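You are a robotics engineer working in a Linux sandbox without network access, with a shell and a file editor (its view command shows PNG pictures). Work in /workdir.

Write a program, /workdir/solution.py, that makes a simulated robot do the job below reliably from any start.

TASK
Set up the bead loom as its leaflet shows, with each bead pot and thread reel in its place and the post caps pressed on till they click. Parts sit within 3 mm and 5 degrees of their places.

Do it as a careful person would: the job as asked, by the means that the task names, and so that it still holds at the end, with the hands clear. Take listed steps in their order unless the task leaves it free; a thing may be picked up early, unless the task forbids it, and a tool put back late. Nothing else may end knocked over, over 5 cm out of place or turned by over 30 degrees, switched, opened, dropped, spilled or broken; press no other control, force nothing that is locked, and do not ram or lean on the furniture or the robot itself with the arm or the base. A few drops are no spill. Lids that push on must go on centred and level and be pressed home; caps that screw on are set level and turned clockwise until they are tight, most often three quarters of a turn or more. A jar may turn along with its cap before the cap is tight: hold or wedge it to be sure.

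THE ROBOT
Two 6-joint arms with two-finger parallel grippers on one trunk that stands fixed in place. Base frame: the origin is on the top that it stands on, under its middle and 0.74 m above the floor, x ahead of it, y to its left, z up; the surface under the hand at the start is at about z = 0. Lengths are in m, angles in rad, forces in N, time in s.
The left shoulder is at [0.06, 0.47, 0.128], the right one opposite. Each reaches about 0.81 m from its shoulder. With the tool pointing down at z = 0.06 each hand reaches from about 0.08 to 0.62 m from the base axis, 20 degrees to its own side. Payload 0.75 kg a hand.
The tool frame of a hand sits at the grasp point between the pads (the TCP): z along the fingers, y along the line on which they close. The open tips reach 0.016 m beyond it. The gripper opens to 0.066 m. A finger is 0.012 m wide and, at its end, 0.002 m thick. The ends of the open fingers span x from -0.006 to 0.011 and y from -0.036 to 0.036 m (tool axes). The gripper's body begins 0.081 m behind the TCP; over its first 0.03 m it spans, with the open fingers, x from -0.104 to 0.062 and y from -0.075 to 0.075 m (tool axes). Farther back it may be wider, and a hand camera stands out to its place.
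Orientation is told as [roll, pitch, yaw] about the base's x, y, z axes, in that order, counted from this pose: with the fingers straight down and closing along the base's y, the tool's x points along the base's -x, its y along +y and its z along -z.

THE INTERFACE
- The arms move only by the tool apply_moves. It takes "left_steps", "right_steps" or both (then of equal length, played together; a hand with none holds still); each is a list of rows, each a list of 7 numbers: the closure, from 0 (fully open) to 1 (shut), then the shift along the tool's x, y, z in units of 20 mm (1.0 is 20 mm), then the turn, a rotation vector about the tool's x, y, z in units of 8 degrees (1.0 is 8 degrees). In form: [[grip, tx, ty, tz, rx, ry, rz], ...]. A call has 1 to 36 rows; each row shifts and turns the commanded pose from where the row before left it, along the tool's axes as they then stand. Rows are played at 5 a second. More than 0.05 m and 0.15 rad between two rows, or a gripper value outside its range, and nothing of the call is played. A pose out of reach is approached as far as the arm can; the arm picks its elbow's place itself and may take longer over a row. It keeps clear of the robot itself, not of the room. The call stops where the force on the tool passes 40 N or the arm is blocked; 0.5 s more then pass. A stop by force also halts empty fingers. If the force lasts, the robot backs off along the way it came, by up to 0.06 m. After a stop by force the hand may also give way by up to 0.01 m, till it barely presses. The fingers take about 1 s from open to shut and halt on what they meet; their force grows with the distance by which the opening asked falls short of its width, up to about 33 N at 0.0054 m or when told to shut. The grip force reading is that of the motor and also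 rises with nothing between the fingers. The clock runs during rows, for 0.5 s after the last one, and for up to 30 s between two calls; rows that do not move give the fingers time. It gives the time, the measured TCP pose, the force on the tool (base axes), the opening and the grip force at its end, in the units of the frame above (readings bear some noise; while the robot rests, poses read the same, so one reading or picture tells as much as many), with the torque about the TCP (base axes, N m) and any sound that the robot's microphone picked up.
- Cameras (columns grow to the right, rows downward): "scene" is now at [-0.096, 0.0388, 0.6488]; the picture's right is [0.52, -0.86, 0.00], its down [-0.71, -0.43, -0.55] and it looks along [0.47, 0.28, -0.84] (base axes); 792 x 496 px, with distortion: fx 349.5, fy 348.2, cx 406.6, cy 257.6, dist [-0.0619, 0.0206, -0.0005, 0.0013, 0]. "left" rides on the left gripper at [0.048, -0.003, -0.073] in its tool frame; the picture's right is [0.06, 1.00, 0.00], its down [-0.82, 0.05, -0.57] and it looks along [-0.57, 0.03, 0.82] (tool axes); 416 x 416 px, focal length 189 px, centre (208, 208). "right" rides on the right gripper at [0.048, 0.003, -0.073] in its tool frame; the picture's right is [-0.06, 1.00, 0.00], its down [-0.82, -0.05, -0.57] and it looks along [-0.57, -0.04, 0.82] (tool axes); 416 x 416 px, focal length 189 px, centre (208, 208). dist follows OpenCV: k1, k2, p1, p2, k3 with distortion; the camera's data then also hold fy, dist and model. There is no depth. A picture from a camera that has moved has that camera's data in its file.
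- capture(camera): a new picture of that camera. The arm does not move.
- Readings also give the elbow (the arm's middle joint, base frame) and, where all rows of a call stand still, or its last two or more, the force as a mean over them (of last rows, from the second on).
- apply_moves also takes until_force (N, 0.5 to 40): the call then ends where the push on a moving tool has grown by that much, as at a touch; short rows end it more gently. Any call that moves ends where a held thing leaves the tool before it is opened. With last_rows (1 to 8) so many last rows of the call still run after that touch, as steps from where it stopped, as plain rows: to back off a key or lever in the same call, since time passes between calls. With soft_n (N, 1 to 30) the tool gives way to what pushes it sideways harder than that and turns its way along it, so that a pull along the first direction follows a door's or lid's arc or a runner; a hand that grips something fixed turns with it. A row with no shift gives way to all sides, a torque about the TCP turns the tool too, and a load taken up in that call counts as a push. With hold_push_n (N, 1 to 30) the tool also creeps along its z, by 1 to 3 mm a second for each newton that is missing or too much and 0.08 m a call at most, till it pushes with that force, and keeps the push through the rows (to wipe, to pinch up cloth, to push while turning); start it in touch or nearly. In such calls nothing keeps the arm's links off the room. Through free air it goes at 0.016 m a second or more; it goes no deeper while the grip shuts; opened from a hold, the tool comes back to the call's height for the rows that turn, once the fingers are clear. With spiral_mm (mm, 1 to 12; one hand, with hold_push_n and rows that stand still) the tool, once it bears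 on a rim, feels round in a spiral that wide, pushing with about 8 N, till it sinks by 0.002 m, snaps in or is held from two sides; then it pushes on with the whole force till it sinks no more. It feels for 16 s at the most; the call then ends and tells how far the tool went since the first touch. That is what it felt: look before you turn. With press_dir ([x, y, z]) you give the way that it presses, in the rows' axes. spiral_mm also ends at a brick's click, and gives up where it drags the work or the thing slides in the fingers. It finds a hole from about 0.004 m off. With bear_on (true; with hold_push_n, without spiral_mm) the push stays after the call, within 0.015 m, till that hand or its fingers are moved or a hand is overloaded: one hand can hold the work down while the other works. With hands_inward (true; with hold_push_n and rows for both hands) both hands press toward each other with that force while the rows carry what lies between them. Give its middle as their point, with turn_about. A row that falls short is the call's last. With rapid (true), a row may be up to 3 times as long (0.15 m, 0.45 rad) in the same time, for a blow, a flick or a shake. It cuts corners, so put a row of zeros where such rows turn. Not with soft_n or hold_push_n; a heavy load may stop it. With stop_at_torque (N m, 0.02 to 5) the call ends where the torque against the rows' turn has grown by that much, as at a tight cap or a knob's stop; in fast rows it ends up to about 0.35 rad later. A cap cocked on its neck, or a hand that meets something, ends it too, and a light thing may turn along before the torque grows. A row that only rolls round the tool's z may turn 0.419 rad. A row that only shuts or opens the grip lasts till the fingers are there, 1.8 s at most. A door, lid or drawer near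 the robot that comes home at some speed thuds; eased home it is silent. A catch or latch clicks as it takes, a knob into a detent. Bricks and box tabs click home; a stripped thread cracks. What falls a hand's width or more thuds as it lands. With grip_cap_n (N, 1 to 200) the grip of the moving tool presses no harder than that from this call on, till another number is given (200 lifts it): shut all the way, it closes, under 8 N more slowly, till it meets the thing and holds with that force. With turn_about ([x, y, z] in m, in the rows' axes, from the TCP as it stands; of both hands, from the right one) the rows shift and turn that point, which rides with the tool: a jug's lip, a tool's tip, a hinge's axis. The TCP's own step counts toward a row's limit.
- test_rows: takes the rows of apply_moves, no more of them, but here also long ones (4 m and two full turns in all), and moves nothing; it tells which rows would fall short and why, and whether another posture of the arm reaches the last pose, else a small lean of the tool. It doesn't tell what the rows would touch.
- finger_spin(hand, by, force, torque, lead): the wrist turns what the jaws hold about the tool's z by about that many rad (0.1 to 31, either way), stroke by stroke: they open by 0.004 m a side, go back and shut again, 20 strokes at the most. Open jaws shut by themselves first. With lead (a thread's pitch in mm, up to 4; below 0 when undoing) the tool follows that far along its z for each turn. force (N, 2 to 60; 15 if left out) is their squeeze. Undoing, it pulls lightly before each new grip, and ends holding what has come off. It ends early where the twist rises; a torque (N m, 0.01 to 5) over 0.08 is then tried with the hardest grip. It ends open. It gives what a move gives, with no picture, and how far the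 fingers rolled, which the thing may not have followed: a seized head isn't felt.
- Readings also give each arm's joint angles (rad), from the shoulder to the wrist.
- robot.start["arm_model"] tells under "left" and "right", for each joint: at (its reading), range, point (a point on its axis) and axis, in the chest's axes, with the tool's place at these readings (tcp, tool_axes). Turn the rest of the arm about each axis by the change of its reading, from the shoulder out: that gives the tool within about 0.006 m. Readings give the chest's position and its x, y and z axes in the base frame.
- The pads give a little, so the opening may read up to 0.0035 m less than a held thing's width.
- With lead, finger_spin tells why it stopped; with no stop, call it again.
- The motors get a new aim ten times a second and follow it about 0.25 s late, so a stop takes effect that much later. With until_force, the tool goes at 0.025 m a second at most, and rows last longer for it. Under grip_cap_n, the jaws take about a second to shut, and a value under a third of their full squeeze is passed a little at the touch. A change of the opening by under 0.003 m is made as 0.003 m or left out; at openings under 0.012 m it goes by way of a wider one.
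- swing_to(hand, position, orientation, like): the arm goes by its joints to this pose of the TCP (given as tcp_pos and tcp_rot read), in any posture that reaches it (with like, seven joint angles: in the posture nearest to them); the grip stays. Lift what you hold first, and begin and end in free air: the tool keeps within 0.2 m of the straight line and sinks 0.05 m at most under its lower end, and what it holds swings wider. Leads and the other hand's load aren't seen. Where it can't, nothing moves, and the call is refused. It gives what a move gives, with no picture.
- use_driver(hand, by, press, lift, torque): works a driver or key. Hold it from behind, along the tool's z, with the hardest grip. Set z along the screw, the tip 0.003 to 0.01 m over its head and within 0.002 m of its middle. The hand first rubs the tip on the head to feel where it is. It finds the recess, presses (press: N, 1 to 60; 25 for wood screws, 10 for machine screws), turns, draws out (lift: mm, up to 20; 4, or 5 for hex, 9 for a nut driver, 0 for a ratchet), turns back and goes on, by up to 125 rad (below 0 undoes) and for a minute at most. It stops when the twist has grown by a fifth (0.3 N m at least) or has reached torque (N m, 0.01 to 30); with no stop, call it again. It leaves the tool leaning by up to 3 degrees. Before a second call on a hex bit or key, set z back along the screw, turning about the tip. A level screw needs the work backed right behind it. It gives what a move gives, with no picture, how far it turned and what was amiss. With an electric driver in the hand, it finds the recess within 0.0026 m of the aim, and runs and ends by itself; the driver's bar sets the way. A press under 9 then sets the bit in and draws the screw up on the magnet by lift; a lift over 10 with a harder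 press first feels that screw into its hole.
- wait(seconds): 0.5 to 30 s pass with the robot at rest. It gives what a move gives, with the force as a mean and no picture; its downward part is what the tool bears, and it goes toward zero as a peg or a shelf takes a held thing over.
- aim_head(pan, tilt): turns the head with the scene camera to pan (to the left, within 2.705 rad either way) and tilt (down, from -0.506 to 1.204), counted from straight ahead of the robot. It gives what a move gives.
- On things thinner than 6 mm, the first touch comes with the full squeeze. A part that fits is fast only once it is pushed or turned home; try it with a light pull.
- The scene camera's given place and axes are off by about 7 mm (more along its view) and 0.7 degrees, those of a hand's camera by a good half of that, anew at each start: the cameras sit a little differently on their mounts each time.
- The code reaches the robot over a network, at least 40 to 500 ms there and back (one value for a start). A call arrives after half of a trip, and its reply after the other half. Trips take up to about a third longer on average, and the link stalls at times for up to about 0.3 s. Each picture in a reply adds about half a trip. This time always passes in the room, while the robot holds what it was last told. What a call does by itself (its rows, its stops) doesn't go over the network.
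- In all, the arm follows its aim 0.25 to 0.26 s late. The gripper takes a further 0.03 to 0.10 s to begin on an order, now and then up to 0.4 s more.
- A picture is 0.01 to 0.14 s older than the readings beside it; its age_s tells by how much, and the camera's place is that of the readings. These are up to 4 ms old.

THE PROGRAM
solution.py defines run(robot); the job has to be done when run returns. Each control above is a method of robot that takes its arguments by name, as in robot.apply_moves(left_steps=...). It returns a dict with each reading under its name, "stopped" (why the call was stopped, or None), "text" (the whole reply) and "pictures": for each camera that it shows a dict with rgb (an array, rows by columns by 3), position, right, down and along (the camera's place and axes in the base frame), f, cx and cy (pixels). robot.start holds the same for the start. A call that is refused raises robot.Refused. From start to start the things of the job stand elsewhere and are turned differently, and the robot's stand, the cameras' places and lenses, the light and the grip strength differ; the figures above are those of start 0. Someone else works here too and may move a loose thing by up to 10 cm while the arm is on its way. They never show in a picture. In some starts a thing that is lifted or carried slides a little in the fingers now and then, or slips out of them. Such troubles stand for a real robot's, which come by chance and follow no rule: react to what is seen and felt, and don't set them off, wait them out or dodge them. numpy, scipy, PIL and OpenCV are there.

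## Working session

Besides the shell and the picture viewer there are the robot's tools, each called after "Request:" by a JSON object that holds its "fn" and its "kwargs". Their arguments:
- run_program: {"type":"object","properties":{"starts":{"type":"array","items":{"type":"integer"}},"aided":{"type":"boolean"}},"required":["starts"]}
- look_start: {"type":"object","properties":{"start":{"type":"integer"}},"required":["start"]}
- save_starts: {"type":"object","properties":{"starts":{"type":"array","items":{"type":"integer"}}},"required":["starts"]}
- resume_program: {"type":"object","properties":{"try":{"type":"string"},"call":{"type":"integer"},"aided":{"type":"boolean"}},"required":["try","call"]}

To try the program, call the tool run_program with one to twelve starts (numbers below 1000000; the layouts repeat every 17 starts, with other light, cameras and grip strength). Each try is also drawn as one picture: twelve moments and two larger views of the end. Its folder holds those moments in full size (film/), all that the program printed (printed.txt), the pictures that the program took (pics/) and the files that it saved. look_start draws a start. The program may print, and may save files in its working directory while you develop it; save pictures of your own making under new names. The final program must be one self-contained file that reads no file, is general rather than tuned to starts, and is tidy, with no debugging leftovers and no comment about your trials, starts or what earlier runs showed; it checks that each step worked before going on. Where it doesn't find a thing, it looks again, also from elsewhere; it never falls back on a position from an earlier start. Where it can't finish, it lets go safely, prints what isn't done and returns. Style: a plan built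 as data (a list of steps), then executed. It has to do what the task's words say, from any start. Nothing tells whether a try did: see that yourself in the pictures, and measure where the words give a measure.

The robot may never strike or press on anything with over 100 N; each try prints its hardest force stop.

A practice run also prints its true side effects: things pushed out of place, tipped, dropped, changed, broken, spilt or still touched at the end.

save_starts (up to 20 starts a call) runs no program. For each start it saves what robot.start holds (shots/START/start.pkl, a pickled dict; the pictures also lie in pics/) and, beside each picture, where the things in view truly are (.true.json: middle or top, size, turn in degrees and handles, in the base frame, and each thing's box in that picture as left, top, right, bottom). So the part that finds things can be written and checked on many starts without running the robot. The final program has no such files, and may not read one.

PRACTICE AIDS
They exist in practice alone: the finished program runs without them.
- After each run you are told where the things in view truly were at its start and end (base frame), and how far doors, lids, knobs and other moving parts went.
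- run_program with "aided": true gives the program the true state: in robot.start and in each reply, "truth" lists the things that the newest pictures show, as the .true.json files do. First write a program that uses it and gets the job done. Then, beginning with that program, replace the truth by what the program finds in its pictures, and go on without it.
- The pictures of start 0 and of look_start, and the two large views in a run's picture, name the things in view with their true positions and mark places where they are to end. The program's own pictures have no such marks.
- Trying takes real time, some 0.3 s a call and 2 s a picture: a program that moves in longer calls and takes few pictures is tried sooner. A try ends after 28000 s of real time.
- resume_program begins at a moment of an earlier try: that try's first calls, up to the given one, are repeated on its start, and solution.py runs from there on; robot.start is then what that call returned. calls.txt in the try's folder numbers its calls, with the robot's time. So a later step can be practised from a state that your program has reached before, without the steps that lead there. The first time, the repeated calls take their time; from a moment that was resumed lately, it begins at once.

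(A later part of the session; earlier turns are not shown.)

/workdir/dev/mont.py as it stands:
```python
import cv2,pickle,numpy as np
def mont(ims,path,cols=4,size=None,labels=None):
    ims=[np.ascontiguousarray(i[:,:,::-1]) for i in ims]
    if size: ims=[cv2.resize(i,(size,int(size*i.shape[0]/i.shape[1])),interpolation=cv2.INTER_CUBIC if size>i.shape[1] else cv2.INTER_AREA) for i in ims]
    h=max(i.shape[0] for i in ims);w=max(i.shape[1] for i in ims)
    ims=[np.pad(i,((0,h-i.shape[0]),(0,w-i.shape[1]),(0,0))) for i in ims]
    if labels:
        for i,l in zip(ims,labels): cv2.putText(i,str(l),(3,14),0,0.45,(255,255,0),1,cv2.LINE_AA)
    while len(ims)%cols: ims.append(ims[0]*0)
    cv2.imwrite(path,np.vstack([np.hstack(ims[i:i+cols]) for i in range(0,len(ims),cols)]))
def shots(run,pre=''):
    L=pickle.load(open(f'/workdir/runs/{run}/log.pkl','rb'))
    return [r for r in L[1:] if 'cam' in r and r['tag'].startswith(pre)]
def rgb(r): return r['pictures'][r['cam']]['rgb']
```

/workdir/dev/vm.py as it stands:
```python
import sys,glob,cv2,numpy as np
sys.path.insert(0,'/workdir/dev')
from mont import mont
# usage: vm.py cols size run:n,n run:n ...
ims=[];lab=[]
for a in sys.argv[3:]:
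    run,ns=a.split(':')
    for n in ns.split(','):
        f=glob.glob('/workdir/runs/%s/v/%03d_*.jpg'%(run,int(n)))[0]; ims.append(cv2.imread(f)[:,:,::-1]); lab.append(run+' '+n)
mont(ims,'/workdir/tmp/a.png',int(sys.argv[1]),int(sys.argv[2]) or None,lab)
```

```bash
cd /workdir; grep -n "" runs/015_start17/log.txt | grep -v "creep" | sed -n '/cap at/,$p' | cut -c1-260 | head -150
```

```text
356: 797 c398 == cap at -145, -46 mm   final left from [314.2 13.0 8.0] axis x spot 0 lean 24 roll 0.00 cost 0.7 1.9 0.0 cpu 90
357: 805 c400 102_spot merit 0.75 support 0.80 moved [-0.5 0.7 0.5 | 0.0 0.0 -1.1] cap err [1.7 -2.3 0.5] -0.3
358: 809 c403 103_spot merit 0.83 support 0.87 moved [0.2 0.1 1.2 | 0.0 0.0 -0.1] cap err [1.9 -2.2 1.7] -0.4
362: 817 c407 gripped width 33.1 off [0.3 -0.2 -1.0 | 0.4 0.2 0.1]
363: 819 c408 -- put final cost 2.0
364: 824 c410 held first 0.60 best 0.78 change [0.5 -0.0 1.7 | -0.0 6.8 0.0]
365: 824 c410 104_loom seen True [np.float64(0.64), np.float64(0.61), np.float64(0.57)] cap err [4.0 -1.6 0.8] -0.4; loom err [4.1 -2.1 0.0] -0.6
368: 830 c414 held first 0.66 best 0.66 change [0.0 0.1 0.1 | -0.0 -0.0 0.0]
369: 830 c414 105_loom seen True [np.float64(0.62), np.float64(0.6), np.float64(0.56)] cap err [3.1 -2.1 0.6] -0.7; loom err [4.1 -2.1 0.0] -0.6
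372: 834 c416 at entry [0.0 -0.2 9.8 | -0.2 -0.0 -0.0] cap [0.125, 0.184, 0.092] yaw -151 z [0.082, 0.102]
373: 835 c417 entered [0.3 0.2 3.4 | -0.1 -0.1 0.0] [0.0, -0.8, 6.1]
374: 836 c418 entered [-0.2 -0.1 1.9 | -0.3 -0.1 0.0] [1.1, -3.1, 17.5]
375: 840 c420 let go cap [0.126, 0.184, 0.084] yaw -150 z [0.076, 0.092]
376: 840 c421 106_loom seen True [np.float64(0.68)] loom err [4.1 -2.3 0.0] -0.5
377: 840 c421 107_check cap at -145, -46 mm support 0.74 off [0.8 -0.8 0.7 | 0.1 0.1 0.0] cap err [3.3 -2.6 -0.3] -1.5
378: 843 c423 108_loom seen True [np.float64(0.61), np.float64(0.62), np.float64(0.58)] loom err [4.7 -1.2 0.0] -0.4
381: 851 c427 !! apply_moves  {'heard': 'snap'}
382: 851 c427 pressed 16 [0.5 -1.7 2.2 | -0.9 -0.5 0.2] [0.9, 1.6, 14.2] ['snap'] cap [0.126, 0.182, 0.083] yaw -151 z [0.075, 0.092]
383: 854 c429 == cap at -145, 46 mm   final left from [298.8 -41.7 8.0] axis y spot 0 lean 24 roll 0.00 cost 1.8 3.0 0.0 cpu 95
384: 863 c432 109_spot merit 0.80 support 0.84 moved [-1.2 -0.7 0.3 | 0.0 0.0 0.1] cap err [101.6 -15.3 0.3] 33.4
385: 866 c435 110_spot merit 0.92 support 0.96 moved [0.4 0.3 1.3 | 0.0 0.0 -0.3] cap err [102.0 -15.1 1.6] 33.1
389: 874 c439 gripped width 29.2 off [0.6 -0.8 0.3 | -0.3 0.1 0.0]
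390: 876 c440 -- put final cost 3.1
391: 884 c442 held first 0.77 best 0.81 change [-1.5 0.1 0.5 | 0.0 0.0 -0.0]
392: 884 c442 111_loom seen True [np.float64(0.64), np.float64(0.6), np.float64(0.56)] cap err [-37.9 82.6 49.0] -0.9; loom err [4.7 -1.4 0.0] -0.4
395: 889 c446 held first 0.88 best 0.88 change [-0.0 0.0 0.1 | -0.0 -0.0 -0.0]
396: 889 c446 112_loom seen True [np.float64(0.7)] cap err [-40.7 81.6 16.2] -0.0; loom err [4.8 -1.6 0.0] -0.4
399: 892 c448 at entry [-0.1 -0.2 9.9 | -0.0 -0.3 -0.1] 
400: 894 c449 entered [-0.5 -0.2 1.8 | -0.1 0.1 -0.0] [0.5, -0.1, 3.9]
401: 895 c450 entered [-0.1 -1.8 1.1 | -0.6 -0.0 -0.0] [-2.0, 2.1, 15.0]
402: 899 c452 let go 
403: 899 c453 113_loom seen True [np.float64(0.68)] loom err [4.6 -1.6 0.0] -0.2
404: 899 c453 114_check cap at -145, 46 mm support 0.76 off [0.2 0.0 0.4 | -0.0 0.1 -0.3] cap err [-40.4 80.0 0.4] -0.5
405: 901 c455 115_loom seen True [np.float64(0.73)] loom err [4.8 -1.6 0.0] -0.2
408: 909 c459 !! apply_moves  {'heard': 'snap'}
409: 909 c459 pressed 16 [-0.5 -0.6 1.7 | -0.4 0.1 0.1] [2.0, 3.1, 17.4] ['snap'] 
410: 912 c461 == cap at 145, -46 mm   final left from [197.4 -29.5 8.0] axis x spot 0 lean 12 roll 0.00 cost 0.9 0.5 0.0 cpu 97
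411: 917 c464 116_spot merit 0.62 support 0.67 moved [0.1 -0.3 0.5 | 0.0 0.0 -0.8] cap err [1.5 -2.8 0.5] -0.6
412: 920 c467 117_spot merit 0.50 support 0.54 moved [0.4 0.1 2.2 | 0.0 0.0 0.1] cap err [1.8 -2.7 2.8] -0.5
416: 927 c471 gripped width 33.1 off [-1.1 0.2 -1.9 | -0.2 0.3 0.0]
417: 930 c472 -- put final cost 0.5
418: 934 c474 held first 0.56 best 0.77 change [-1.4 0.0 -0.1 | -0.0 -6.9 0.0]
419: 934 c474 118_loom seen True [np.float64(0.58), np.float64(0.58), np.float64(0.53)] cap err [4.7 -5.2 -3.9] -0.2; loom err [4.6 -2.2 0.0] -0.3
422: 940 c478 held first 0.77 best 0.81 change [-0.5 0.0 0.6 | -0.0 -0.0 0.0]
423: 940 c478 119_loom seen True [np.float64(0.57), np.float64(0.56), np.float64(0.52)] cap err [5.1 -5.3 -4.3] -0.6; loom err [4.6 -2.3 0.0] -0.3
426: 944 c480 at entry [0.1 -0.0 9.5 | 0.1 0.1 0.2] cap [0.379, 0.326, 0.097] yaw -151 z [0.087, 0.107]
427: 946 c481 entered [0.5 -0.7 3.8 | 0.1 -0.2 -0.2] [2.5, -2.7, 12.3]
428: 947 c482 entered [0.9 -1.7 3.1 | -0.1 -0.4 -0.2] [1.9, -2.7, 14.6]
429: 954 c483 !! apply_moves stopped in row 6 (left hand): it sank and bears again, or is held from two sides; the commanded pose is now th {}
430: 954 c483 spiral [-0.5 0.1 -2.1 | 0.7 0.2 -0.3] [-0.3, 0.3, 2.5] [[-0.0014, 0.0016, -0.0051]]
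431: 958 c485 let go cap [0.377, 0.327, 0.088] yaw -150 z [0.076, 0.099]
432: 958 c486 120_loom seen True [np.float64(0.59), np.float64(0.57), np.float64(0.53)] loom err [4.5 -2.0 0.0] -0.4
433: 958 c486 121_check cap at 145, -46 mm support 0.35 off [-1.6 2.1 5.0 | -0.3 -0.2 0.1] cap err [5.2 -4.0 -0.0] -1.3
434: 962 c489 122_loom seen True [np.float64(0.62), np.float64(0.58), np.float64(0.53)] loom err [4.5 -2.0 0.0] -0.4
435: 962 c489 123_check cap at 145, -46 mm support 0.42 off [0.3 0.8 -0.1 | 0.0 -0.1 0.1] cap err [7.1 -5.3 -5.1] -1.3
436: 967 c491 124_loom seen True [np.float64(0.53), np.float64(0.49), np.float64(0.45)] loom err [4.2 -2.2 0.0] -0.4
437: 967 c491 125_check cap at 145, -46 mm support 0.54 off [-0.1 -0.2 0.1 | -0.0 0.0 0.1] cap err [6.4 -6.2 -4.9] -1.2
438: 972 c493 126_loom seen True [np.float64(0.59), np.float64(0.57), np.float64(0.53)] loom err [4.3 -2.3 0.0] -0.4
441: 981 c497 pressed 16 [1.4 -0.6 5.4 | -0.6 -1.3 0.1] [-1.6, -0.9, 16.8] [] cap [0.38, 0.326, 0.087] yaw -150 z [0.076, 0.099]
442: 984 c498 pressed 24 [2.5 -1.4 4.8 | -1.0 -1.9 0.2] [0.8, -2.0, 26.8] [] cap [0.381, 0.325, 0.087] yaw -151 z [0.074, 0.099]
443: 984 c499 SETBACK 32 is not a number from 1 to 30
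444: 990 c504 127_survey missing [] leaflets 2 merits cap:0.89 cpu 103
445: 990 c504     loom err [4.1 -2.3 0.0] -0.3; cap err [119.1 -456.5 -78.0] -68.9
446: 993 c506 128_loom seen True [np.float64(0.58), np.float64(0.56), np.float64(0.52)] loom err [4.1 -2.3 0.0] -0.3
449:1001 c510 pressed 16 [1.4 -0.6 5.3 | -0.6 -1.4 0.0] [-1.9, 0.4, 16.5] [] cap [0.379, 0.328, 0.086] yaw -151 z [0.073, 0.099]
450:1004 c511 pressed 24 [2.6 -1.4 5.5 | -1.1 -2.1 0.0] [0.7, -1.8, 26.3] [] cap [0.381, 0.327, 0.086] yaw -151 z [0.073, 0.099]
451:1004 c512 SETBACK 32 is not a number from 1 to 30
452:1010 c517 129_survey missing [] leaflets 2 merits cap:0.87 cpu 104
453:1010 c517     loom err [4.1 -2.3 0.0] -0.3; cap err [120.1 -458.6 -77.0] -70.1
454:1014 c519 130_loom seen True [np.float64(0.58), np.float64(0.56), np.float64(0.52)] loom err [4.1 -2.4 0.0] -0.3
457:1022 c523 pressed 16 [1.6 -0.9 6.5 | -0.5 -1.3 -0.0] [-3.1, -0.2, 16.1] [] cap [0.378, 0.33, 0.085] yaw -150 z [0.072, 0.099]
458:1025 c524 pressed 24 [2.9 -1.9 6.3 | -1.0 -2.0 0.0] [0.4, -1.6, 26.8] [] cap [0.379, 0.329, 0.086] yaw -151 z [0.072, 0.099]
459:1025 c525 SETBACK 32 is not a number from 1 to 30
460:1031 c530 131_survey missing [] leaflets 2 merits cap:0.87 cpu 106
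461:1031 c530     loom err [4.1 -2.4 0.0] -0.3; cap err [120.2 -459.7 -77.0] -67.1
462:1035 c532 132_loom seen True [np.float64(0.58), np.float64(0.56), np.float64(0.52)] loom err [4.2 -2.4 0.0] -0.3
465:1043 c536 pressed 16 [1.2 0.2 6.4 | -0.7 -1.5 0.3] [-1.6, 0.4, 16.3] [] cap [0.377, 0.33, 0.085] yaw -152 z [0.071, 0.099]
466:1045 c537 pressed 24 [3.0 -0.7 6.4 | -1.1 -2.2 0.3] [-1.2, -1.3, 26.8] [] cap [0.379, 0.33, 0.085] yaw -152 z [0.072, 0.099]
467:1045 c538 SETBACK 32 is not a number from 1 to 30
468:1052 c543 133_survey missing [] leaflets 2 merits cap:0.87 cpu 107
469:1052 c543     loom err [4.2 -2.4 0.0] -0.3; cap err [120.1 -458.8 -77.0] -68.0
470:1055 c545 134_loom seen True [np.float64(0.58), np.float64(0.56), np.float64(0.52)] loom err [4.2 -2.4 0.0] -0.3
473:1063 c549 pressed 16 [2.3 -1.0 6.5 | -0.6 -1.3 -0.1] [-2.6, 1.4, 16.0] [] cap [0.378, 0.329, 0.085] yaw -152 z [0.072, 0.099]
474:1066 c550 pressed 24 [3.4 -1.9 6.2 | -1.1 -2.0 -0.1] [-0.3, -2.2, 26.8] [] cap [0.379, 0.328, 0.086] yaw -151 z [0.072, 0.099]
475:1066 c551 SETBACK 32 is not a number from 1 to 30
476:1072 c556 135_survey missing [] leaflets 2 merits cap:0.88 cpu 109
477:1072 c556     loom err [4.2 -2.4 0.0] -0.3; cap err [120.1 -460.8 -77.0] -67.2
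478:1076 c558 136_loom seen True [np.float64(0.56), np.float64(0.53), np.float64(0.49)] loom err [4.2 -2.4 0.0] -0.4
481:1084 c562 pressed 16 [1.5 -0.6 6.6 | -0.7 -1.3 -0.0] [-2.7, -0.3, 16.9] [] cap [0.378, 0.331, 0.085] yaw -152 z [0.071, 0.099]
482:1087 c563 pressed 24 [2.7 -1.5 6.4 | -1.1 -1.9 -0.1] [-1.2, -0.1, 24.7] [] cap [0.379, 0.33, 0.085] yaw -152 z [0.072, 0.099]
483:1087 c564 SETBACK 32 is not a number from 1 to 30
484:1097 c570 137_loom seen True [np.float64(0.73)] loom err [4.2 -2.5 0.0] -0.4
485:1097 c570 138_check comb at -102, 0 mm support 0.81 off [0.1 0.0 0.1 | -0.1 0.2 -0.1] comb err [3.8 -2.3 0.1] -0.4
486:1097 c570 139_check post at -145, -46 mm support 0.00 off [0.0 0.0 0.0 | 0.0 0.0 0.0] post err [3.0 -1.3 0.0] -0.4
487:1097 c570 140_check post at -145, 46 mm support 0.00 off [0.0 0.0 0.0 | 0.0 0.0 0.0] post err [3.9 -1.6 0.0] -0.4
488:1097 c570 141_check roller at -145, 0 mm support 0.98 off [0.1 -0.2 -0.1 | -0.1 -0.0 -0.5] roller err [4.1 -2.2 -1.4] -0.9
489:1097 c570 142_check cap at -145, -46 mm support 0.00 off [0.0 0.0 0.0 | 0.0 0.0 0.0] cap err [3.0 -1.3 -0.0] -0.4
490:1097 c570 143_check cap at -145, 46 mm support 0.70 off [0.3 0.3 -0.1 | -0.0 0.1 0.1] cap err [-40.7 79.7 -0.1] -0.3
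491:1103 c572 144_loom seen True [np.float64(0.71)] loom err [4.2 -2.4 0.0] -0.4
492:1103 c572 145_check post at -145, -46 mm support 0.00 off [0.0 0.0 0.0 | 0.0 0.0 0.0] post err [3.0 -1.3 0.0] -0.4
493:1103 c572 146_check post at -145, 46 mm support 0.30 off [0.1 -0.3 10.0 | 0.0 0.0 -0.1] post err [4.0 -1.9 10.0] -0.4
494:1103 c572 147_check cap at -145, -46 mm support 0.00 off [0.0 0.0 0.0 | 0.0 0.0 0.0] cap err [3.0 -1.3 -0.0] -0.4
495:1110 c574 148_loom seen True [np.float64(0.56), np.float64(0.53), np.float64(0.49)] loom err [4.2 -2.4 0.0] -0.4
496:1110 c574 149_check post at -145, -46 mm support 0.00 off [0.0 0.0 0.0 | 0.0 0.0 0.0] post err [3.0 -1.3 0.0] -0.4
497:1110 c574 150_check post at -145, 46 mm support 0.00 off [0.0 0.0 0.0 | 0.0 0.0 0.0] post err [3.9 -1.5 0.0] -0.4
498:1110 c574 151_check cap at -145, -46 mm support 0.49 off [-0.0 0.3 9.9 | -0.1 -0.1 -0.1] cap err [3.0 -1.0 9.9] -0.5
499:1115 c576 152_loom seen True [np.float64(0.58), np.float64(0.57), np.float64(0.53)] loom err [4.3 -2.4 0.0] -0.4
500:1115 c576 153_check red pot at -56, -26 mm support 0.69 off [-0.2 -0.4 0.1 | 0.2 -0.1 -0.0] red pot err [4.3 -3.4 0.1] 0.0
501:1115 c576 154_check white pot at 0, -26 mm support 0.74 off [0.3 0.2 0.0 | -0.1 0.1 0.0] white pot err [4.0 -3.0 0.0] 0.0
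502:1115 c576 155_check blue pot at 56, -26 mm support 0.00 off [0.0 0.0 0.0 | 0.0 0.0 0.0] blue pot err [3.9 -3.4 0.0] 0.0
503:1115 c576 156_check black reel at -35, 36 mm support 0.78 off [0.2 -0.2 -0.1 | 0.1 -0.0 -0.0] black reel err [4.5 -2.8 -0.1] 0.0
504:1115 c576 157_check yellow reel at 35, 36 mm support 0.81 off [0.7 -0.4 -0.0 | 0.2 -0.1 0.0] yellow reel err [4.4 -2.4 -0.0] 0.0
505:1120 c578 158_loom seen True [np.float64(0.59), np.float64(0.58), np.float64(0.54)] loom err [4.3 -2.6 0.0] -0.4
506:1120 c578 159_check blue pot at 56, -26 mm support 0.00 off [0.0 0.0 0.0 | 0.0 0.0 0.0] blue pot err [3.9 -3.6 0.0] 0.0
507:1124 c580 160_loom seen True [np.float64(0.6), np.float64(0.59), np.float64(0.55)] loom err [4.2 -2.6 0.0] -0.4
508:1124 c580 161_check blue pot at 56, -26 mm support 0.77 off [0.0 0.0 -0.0 | 0.0 0.0 -0.0] blue pot err [3.8 -3.5 -0.0] 0.0
509:1131 c582 162_loom seen True [np.float64(0.64), np.float64(0.61), np.float64(0.58)] loom err [4.2 -2.5 0.0] -0.4
510:1131 c582 163_check comb at 102, 0 mm support 0.76 off [0.0 0.0 0.1 | -0.2 0.1 0.2] comb err [4.7 -3.6 0.1] -0.1
511:1131 c582 164_check post at 145, -46 mm support 0.00 off [0.0 -0.1 0.0 | -0.0 -0.0 0.0] post err [4.5 -3.5 0.0] -0.3
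512:1131 c582 165_check post at 145, 46 mm support 0.68 off [0.1 -0.3 -0.1 | 0.5 -0.4 -0.1] post err [4.5 -3.9 -0.1] -0.5
513:1131 c582 166_check roller at 145, 0 mm support 0.66 off [0.6 -1.9 -0.1 | 0.3 0.2 -0.3] roller err [4.0 -3.9 -1.4] -0.6
514:1131 c582 167_check cap at 145, -46 mm support 0.15 off [0.0 0.0 0.0 | -0.0 -0.0 0.0] cap err [7.5 -10.4 -2.0] -0.3
515:1136 c584 168_loom seen True [np.float64(0.75)] loom err [4.2 -2.5 0.0] -0.4
516:1136 c584 169_check post at 145, -46 mm support 0.00 off [-0.0 0.1 -0.0 | -0.0 -0.0 -0.0] post err [4.5 -3.3 -0.0] -0.4
517:1136 c584 170_check cap at 145, -46 mm support 0.00 off [0.0 0.0 0.0 | 0.0 0.0 0.0] cap err [7.5 -10.4 -2.0] -0.4
518:1143 c586 171_loom seen True [np.float64(0.48), np.float64(0.48), np.float64(0.45)] loom err [4.0 -3.2 0.0] -0.3
519:1143 c586 172_check post at 145, -46 mm support 0.00 off [0.2 0.1 -0.0 | 0.0 0.1 -0.0] post err [4.5 -4.0 -0.0] -0.4
520:1143 c586 173_check cap at 145, -46 mm support 0.45 off [-0.0 0.1 -0.1 | -0.0 -0.0 -0.0] cap err [7.3 -11.0 -2.1] -0.4
521:1143 c586 == cap at 145, -46 mm  ASKEW RELAY to [440.0 50.0 8.0] left from [383.3 320.0 87.0] axis x spot 0 lean -12 roll 0.00 cost 0.4 0.1 3.3 cpu 116
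525:1153 c591 gripped width 33.1 off [-0.6 -0.6 -1.6 | -0.1 0.3 -0.3]
526:1155 c592 -- put RELAY at [440.0 50.0 8.0] cost 0.3
527:1158 c594 held first 0.05 best 0.61 change [5.1 0.0 3.6 | -0.0 0.7 0.0]
528:1158 c594 174_held  cap err [2.5 -8.7 -1.9] -0.8
531:1167 c599 stood [1.4 -2.9 1.1 | -0.7 -0.7 0.0]
532:1171 c601 == cap at 145, -46 mm   final left from [441.6 46.9 8.0] axis x spot 0 lean 12 roll 0.00 cost 0.4 0.5 0.0 cpu 117
533:1178 c604 175_spot merit 0.73 support 0.78 moved [-0.1 4.5 0.2 | 0.0 0.0 0.1] cap err [1.5 -4.6 0.2] 0.1
534:1182 c607 176_spot merit 0.82 support 0.86 moved [-0.0 -0.2 0.2 | 0.0 0.0 -0.4] cap err [1.5 -4.7 0.4] -0.4
538:1189 c611 gripped width 33.1 off [-0.4 -0.0 -0.1 | -0.2 -0.0 -0.3]
539:1191 c612 -- put final cost 0.5
540:1197 c614 held first 0.54 best 0.62 change [-2.7 -0.0 4.0 | -0.0 -6.9 0.0]
541:1197 c614 177_loom seen True [np.float64(0.56), np.float64(0.56), np.float64(0.52)] cap err [4.9 -6.6 -6.0] -1.1; loom err [4.3 -3.1 0.0] -0.4
544:1203 c618 held first 0.55 best 0.55 change [-0.0 -0.0 -0.1 | -0.0 -0.0 0.0]
545:1203 c618 178_loom seen True [np.float64(0.54), np.float64(0.54), np.float64(0.5)] cap err [4.4 -6.6 -5.7] -0.5; loom err [4.3 -3.3 0.0] -0.6
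548:1207 c620 at entry [0.6 0.1 9.3 | -0.2 0.0 0.1] cap [0.379, 0.325, 0.098] yaw 29 z [0.088, 0.108]
549:1208 c621 entered [1.2 -0.6 3.5 | -0.1 -0.2 0.2] [2.2, -1.4, 3.7]
550:1210 c622 entered [0.7 -0.8 -2.0 | 0.0 -0.1 0.1] [1.3, -2.2, 3.7]
551:1213 c624 let go cap [0.379, 0.325, 0.084] yaw 30 z [0.076, 0.092]
552:1213 c625 179_loom seen True [np.float64(0.6), np.float64(0.58), np.float64(0.54)] loom err [4.5 -3.2 0.0] -0.5
553:1213 c625 180_check cap at 145, -46 mm support 0.58 off [0.1 0.3 0.2 | -0.1 0.0 0.3] cap err [5.0 -5.1 -0.8] -1.2
554:1217 c627 181_loom seen True [np.float64(0.61), np.float64(0.6), np.float64(0.57)] loom err [4.4 -3.1 0.0] -0.4
```

```bash
cd /workdir; grep -n "" runs/015_start17/log.txt | grep -v "creep" | sed -n '/^55[4-9]/,$p' | cut -c1-220 | head -90; grep -n '!!' runs/015_start17/log.txt | cut -c1-200 | head; ls runs/015_start17
```

```text
554:1217 c627 181_loom seen True [np.float64(0.61), np.float64(0.6), np.float64(0.57)] loom err [4.4 -3.1 0.0] -0.4
557:1225 c631 !! apply_moves  {'heard': 'snap'}
558:1225 c631 pressed 16 [0.9 0.2 -0.2 | -0.5 -0.9 0.2] [-3.8, 0.1, 15.3] ['snap'] cap [0.381, 0.324, 0.083] yaw 30 z [0.075, 0.091]
559:1228 c633 == cap at 145, 46 mm   RELAY to [215.0 75.0 8.0] right from [496.1 -128.8 8.0] axis x spot 0 lean -24 roll 0.00 cost 0.5 0.9 3.3 cpu 121
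560:1235 c637 182_spot merit 0.85 support 0.96 moved [2.7 0.3 -0.9 | 0.0 0.0 1.2] cap err [118.8 -452.5 -75.9] -68.0
561:1239 c640 183_spot merit 0.78 support 0.99 moved [1.4 1.0 -1.9 | 0.0 0.0 -0.4] cap err [120.2 -451.5 -77.8] -68.3
565:1246 c644 gripped width 33.1 off [0.2 1.6 -0.4 | 0.1 -0.3 -0.1]
566:1248 c645 -- put RELAY at [215.0 75.0 8.0] cost 0.9
567:1252 c647 held first 0.86 best 0.86 change [0.8 -0.0 0.1 | -0.0 0.0 0.0]
568:1252 c647 184_held  cap err [91.1 -107.8 50.1] 0.8
571:1261 c652 stood [-0.0 1.2 -2.7 | 0.4 -0.1 0.1]
572:1265 c654 == cap at 145, 46 mm   final left from [215.0 76.3 8.0] axis x spot 0 lean 0 roll 0.00 cost 0.5 0.3 0.0 cpu 122
573:1274 c658 185_spot merit 0.74 support 0.78 moved [-1.5 -2.8 0.7 | 0.0 0.0 -0.4] cap err [87.5 -109.5 -74.3] 0.6
574:1278 c661 186_spot merit 0.80 support 0.83 moved [-0.2 0.0 1.1 | 0.0 0.0 0.3] cap err [87.3 -109.5 -73.2] 0.9
578:1285 c665 gripped width 33.1 off [-0.4 0.8 -0.5 | -0.2 -0.1 0.1]
579:1287 c666 -- put final cost 0.4
580:1290 c668 held first 0.55 best 0.66 change [-0.0 0.1 1.8 | -0.0 -0.2 0.0]
581:1290 c668 187_loom seen True [np.float64(0.5), np.float64(0.47), np.float64(0.43)] cap err [-41.1 77.4 47.3] -0.9; loom err [4.2 -3.1 0.0] -0.4
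584:1296 c672 held first 0.70 best 0.70 change [-0.1 0.0 0.1 | 0.0 -0.0 -0.0]
585:1296 c672 188_loom seen True [np.float64(0.45), np.float64(0.44), np.float64(0.41)] cap err [-40.3 77.9 17.5] -1.3; loom err [4.2 -3.1 0.0] -0.4
588:1300 c674 at entry [-0.1 -1.1 8.9 | -0.0 -0.1 0.2] 
589:1301 c675 entered [0.9 -1.2 5.6 | 0.1 -0.4 -0.0] [0.9, -1.1, 19.5]
590:1305 c676 !! apply_moves stopped in row 6 (left hand): it sank and bears again, or is held from two sides; the commanded pose is now th {'heard': 'snap'}
591:1305 c676 spiral [0.7 -2.1 -1.5 | 0.4 -0.4 -0.2] [-2.2, 0.8, 3.1] [[-0.0002, -0.001, -0.0073]]
592:1309 c678 let go 
593:1309 c679 189_loom seen True [np.float64(0.52), np.float64(0.5), np.float64(0.46)] loom err [4.3 -3.3 0.0] -0.4
594:1309 c679 190_check cap at 145, 46 mm support 0.54 off [-0.0 -0.1 -0.2 | -0.1 -0.1 -0.2] cap err [-40.5 76.5 -0.2] -1.6
595:1314 c682 191_loom seen True [np.float64(0.6), np.float64(0.6), np.float64(0.55)] loom err [4.3 -3.0 0.0] -0.4
598:1322 c686 pressed 16 [0.2 0.3 -0.4 | -0.1 -0.6 0.1] [-2.8, 0.0, 9.1] [] 
599:1325 c687 pressed 24 [1.2 0.1 -0.6 | -0.3 -1.0 0.2] [-3.0, -0.7, 24.8] [] 
600:1325 c688 SETBACK 32 is not a number from 1 to 30
601:1331 c693 192_survey missing [] leaflets 2 merits  cpu 126
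602:1331 c693     loom err [3.3 -2.8 0.0] -0.4
603:1334 c695 193_loom seen True [np.float64(0.65), np.float64(0.63), np.float64(0.59)] loom err [3.3 -2.8 0.0] -0.4
606:1342 c699 pressed 16 [-0.6 1.8 -0.7 | -0.1 -0.8 -0.0] [-4.2, 0.0, 9.2] [] 
607:1344 c700 !! apply_moves stopped in row 5 (left hand): the force on the tool passed its limit at 41 N (the readings are from after the  {}
608:1344 c700 pressed 24 [1.6 2.7 -0.1 | -0.4 -1.7 0.0] [-2.1, 1.1, 1.1] [] 
609:1344 c701 SETBACK 32 is not a number from 1 to 30
610:1350 c706 194_survey missing [] leaflets 2 merits  cpu 128
611:1350 c706     loom err [3.3 -2.8 0.0] -0.4
612:1353 c708 195_loom seen True [np.float64(0.63), np.float64(0.61), np.float64(0.57)] loom err [3.3 -2.8 0.0] -0.4
615:1361 c712 pressed 16 [-1.1 1.0 -0.4 | -0.2 -0.7 0.3] [-3.0, 1.7, 9.9] [] 
616:1364 c713 pressed 24 [0.0 0.9 -0.6 | -0.2 -1.1 0.3] [-4.6, 0.1, 22.8] [] 
617:1364 c714 SETBACK 32 is not a number from 1 to 30
618:1370 c719 196_survey missing [] leaflets 2 merits  cpu 129
619:1370 c719     loom err [3.4 -2.8 0.0] -0.4
620:1373 c721 197_loom seen True [np.float64(0.64), np.float64(0.62), np.float64(0.57)] loom err [3.4 -2.8 0.0] -0.4
623:1382 c725 pressed 16 [-1.2 0.6 -0.3 | -0.0 -0.6 0.2] [-3.3, 1.0, 10.1] [] 
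624:1384 c726 pressed 24 [-0.3 0.2 -0.5 | -0.2 -1.0 0.1] [-6.9, 0.4, 21.5] [] 
625:1384 c727 SETBACK 32 is not a number from 1 to 30
626:1390 c732 198_survey missing [] leaflets 2 merits  cpu 130
627:1390 c732     loom err [3.4 -2.8 0.0] -0.4
628:1393 c734 199_loom seen True [np.float64(0.61), np.float64(0.61), np.float64(0.57)] loom err [3.4 -2.7 0.0] -0.4
631:1402 c738 pressed 16 [-0.8 0.9 -0.4 | -0.1 -0.7 -0.1] [-3.0, 0.5, 10.1] [] 
632:1404 c739 pressed 24 [0.5 0.4 -0.6 | -0.3 -1.1 -0.1] [-5.2, 0.3, 23.6] [] 
633:1404 c740 SETBACK 32 is not a number from 1 to 30
634:1411 c745 200_survey missing [] leaflets 2 merits  cpu 132
635:1411 c745     loom err [3.4 -2.7 0.0] -0.4
636:1413 c747 201_loom seen True [np.float64(0.65), np.float64(0.61), np.float64(0.58)] loom err [3.4 -2.7 0.0] -0.4
639:1422 c751 pressed 16 [-0.6 1.6 -0.2 | -0.3 -0.7 0.4] [-3.0, 0.6, 8.6] [] 
640:1424 c752 pressed 24 [0.4 1.6 -0.5 | -0.3 -1.1 0.4] [-4.3, -0.2, 23.1] [] 
641:1424 c753 SETBACK 32 is not a number from 1 to 30
642:1434 c759 202_loom seen True [np.float64(0.73)] loom err [3.5 -2.8 0.0] -0.4
643:1434 c759 203_check comb at -102, 0 mm support 0.81 off [-0.1 -0.0 0.0 | -0.2 0.3 0.0] comb err [3.8 -2.6 0.0] -0.4
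644:1434 c759 204_check post at -145, -46 mm support 0.00 off [0.0 0.0 0.0 | 0.0 0.0 0.0] post err [3.1 -2.5 0.0] -0.4
645:1434 c759 205_check post at -145, 46 mm support 0.00 off [0.0 0.0 0.0 | 0.0 0.0 0.0] post err [3.1 -1.7 0.0] -0.4
646:1434 c759 206_check roller at -145, 0 mm support 0.99 off [-0.0 -0.0 0.0 | 0.0 -0.0 -0.6] roller err [3.1 -2.2 -1.3] -0.1
647:1434 c759 207_check cap at -145, -46 mm support 0.00 off [0.0 0.0 0.0 | 0.0 0.0 0.0] cap err [3.1 -2.5 -0.0] -0.4
648:1434 c759 208_check cap at -145, 46 mm support 0.70 off [0.5 0.2 -0.1 | -0.0 0.1 -0.1] cap err [-40.4 78.5 -0.1] -0.5
649:1440 c761 209_loom seen True [np.float64(0.69)] loom err [3.4 -2.7 0.0] -0.4
650:1440 c761 210_check post at -145, -46 mm support 0.00 off [0.0 0.0 0.0 | 0.0 0.0 0.0] post err [3.1 -2.4 0.0] -0.4
651:1440 c761 211_check post at -145, 46 mm support 0.24 off [0.1 -0.2 -0.0 | 0.0 0.0 -0.1] post err [3.2 -1.9 -0.0] -0.5
652:1440 c761 212_check cap at -145, -46 mm support 0.00 off [0.0 0.0 0.0 | 0.0 0.0 0.0] cap err [3.1 -2.4 -0.0] -0.4
653:1448 c763 213_loom seen True [np.float64(0.58), np.float64(0.58), np.float64(0.53)] loom err [4.0 -2.3 0.0] -0.5
654:1448 c763 214_check post at -145, -46 mm support 0.00 off [0.0 0.0 0.0 | 0.0 0.0 0.0] post err [3.6 -2.0 0.0] -0.5
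655:1448 c763 215_check post at -145, 46 mm support 0.00 off [0.0 0.0 0.0 | 0.0 0.0 0.0] post err [3.7 -1.1 0.0] -0.5
656:1448 c763 216_check cap at -145, -46 mm support 0.55 off [0.1 0.0 10.0 | -0.1 -0.1 -0.1] cap err [3.7 -1.9 10.0] -0.5
657:1452 c765 217_loom seen True [np.float64(0.58), np.float64(0.56), np.float64(0.52)] loom err [4.0 -2.4 0.0] -0.5
658:1452 c765 218_check red pot at -56, -26 mm support 0.72 off [-0.4 -0.4 0.1 | 0.2 -0.1 -0.0] red pot err [3.9 -3.4 0.1] 0.0
659:1452 c765 219_check white pot at 0, -26 mm support 0.78 off [0.1 0.0 0.0 | 0.0 0.0 0.0] white pot err [4.5 -3.3 0.0] 0.0
660:1452 c765 220_check blue pot at 56, -26 mm support 0.00 off [0.0 0.0 0.0 | 0.0 0.0 0.0] blue pot err [3.6 -3.5 0.0] 0.0
661:1452 c765 221_check black reel at -35, 36 mm support 0.84 off [0.2 -0.1 -0.1 | 0.0 -0.0 -0.0] black reel err [5.3 -2.6 -0.1] 0.0
662:1452 c765 222_check yellow reel at 35, 36 mm support 0.84 off [0.5 -0.4 -0.1 | 0.3 -0.2 0.0] yellow reel err [5.0 -2.5 -0.1] 0.0
663:1457 c767 223_loom seen True [np.float64(0.57), np.float64(0.55), np.float64(0.51)] loom err [3.9 -2.8 0.0] -0.4
664:1457 c767 224_check blue pot at 56, -26 mm support 0.00 off [-0.0 0.0 -0.0 | -0.0 -0.0 0.0] blue pot err [3.5 -3.8 -0.0] 0.0
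665:1461 c769 225_loom seen True [np.float64(0.64), np.float64(0.62), np.float64(0.57)] loom err [3.7 -3.0 0.0] -0.5
666:1461 c769 226_check blue pot at 56, -26 mm support 0.80 off [0.1 0.0 -0.1 | -0.0 0.1 0.0] blue pot err [3.4 -4.1 -0.1] 0.0
667:1468 c771 227_loom seen True [np.float64(0.67)] loom err [3.6 -2.8 0.0] -0.4
668:1468 c771 228_check comb at 102, 0 mm support 0.75 off [0.1 0.1 0.1 | -0.3 0.0 0.3] comb err [4.3 -3.9 0.1] -0.1
669:1468 c771 229_check post at 145, -46 mm support 0.00 off [-0.1 -0.1 -0.0 | 0.0 -0.0 0.0] post err [3.9 -4.0 -0.0] -0.4
75: 193 c89 !! apply_moves stopped in row 6 (left hand): it sank and bears again, or is held from two sides; the commanded pose is now th {}
328: 749 c370 !! apply_moves stopped in row 6 (left hand): it sank and bears again, or is held from two sides; the commanded pose is now th {}
381: 851 c427 !! apply_moves  {'heard': 'snap'}
408: 909 c459 !! apply_moves  {'heard': 'snap'}
429: 954 c483 !! apply_moves stopped in row 6 (left hand): it sank and bears again, or is held from two sides; the commanded pose is now th {}
557:1225 c631 !! apply_moves  {'heard': 'snap'}
590:1305 c676 !! apply_moves stopped in row 6 (left hand): it sank and bears again, or is held from two sides; the commanded pose is now th {'heard': 'snap'}
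607:1344 c700 !! apply_moves stopped in row 5 (left hand): the force on the tool passed its limit at 41 N (the readings are from after the  {}
calls.pkl
calls.txt
cp
film
film.png
log.txt
pics
printed.txt
solution.py
v
```

```bash
cd /workdir; python3 dev/vm.py 3 520 015_start17:104,105,118,119,121,178
```

```text
(no output)
```

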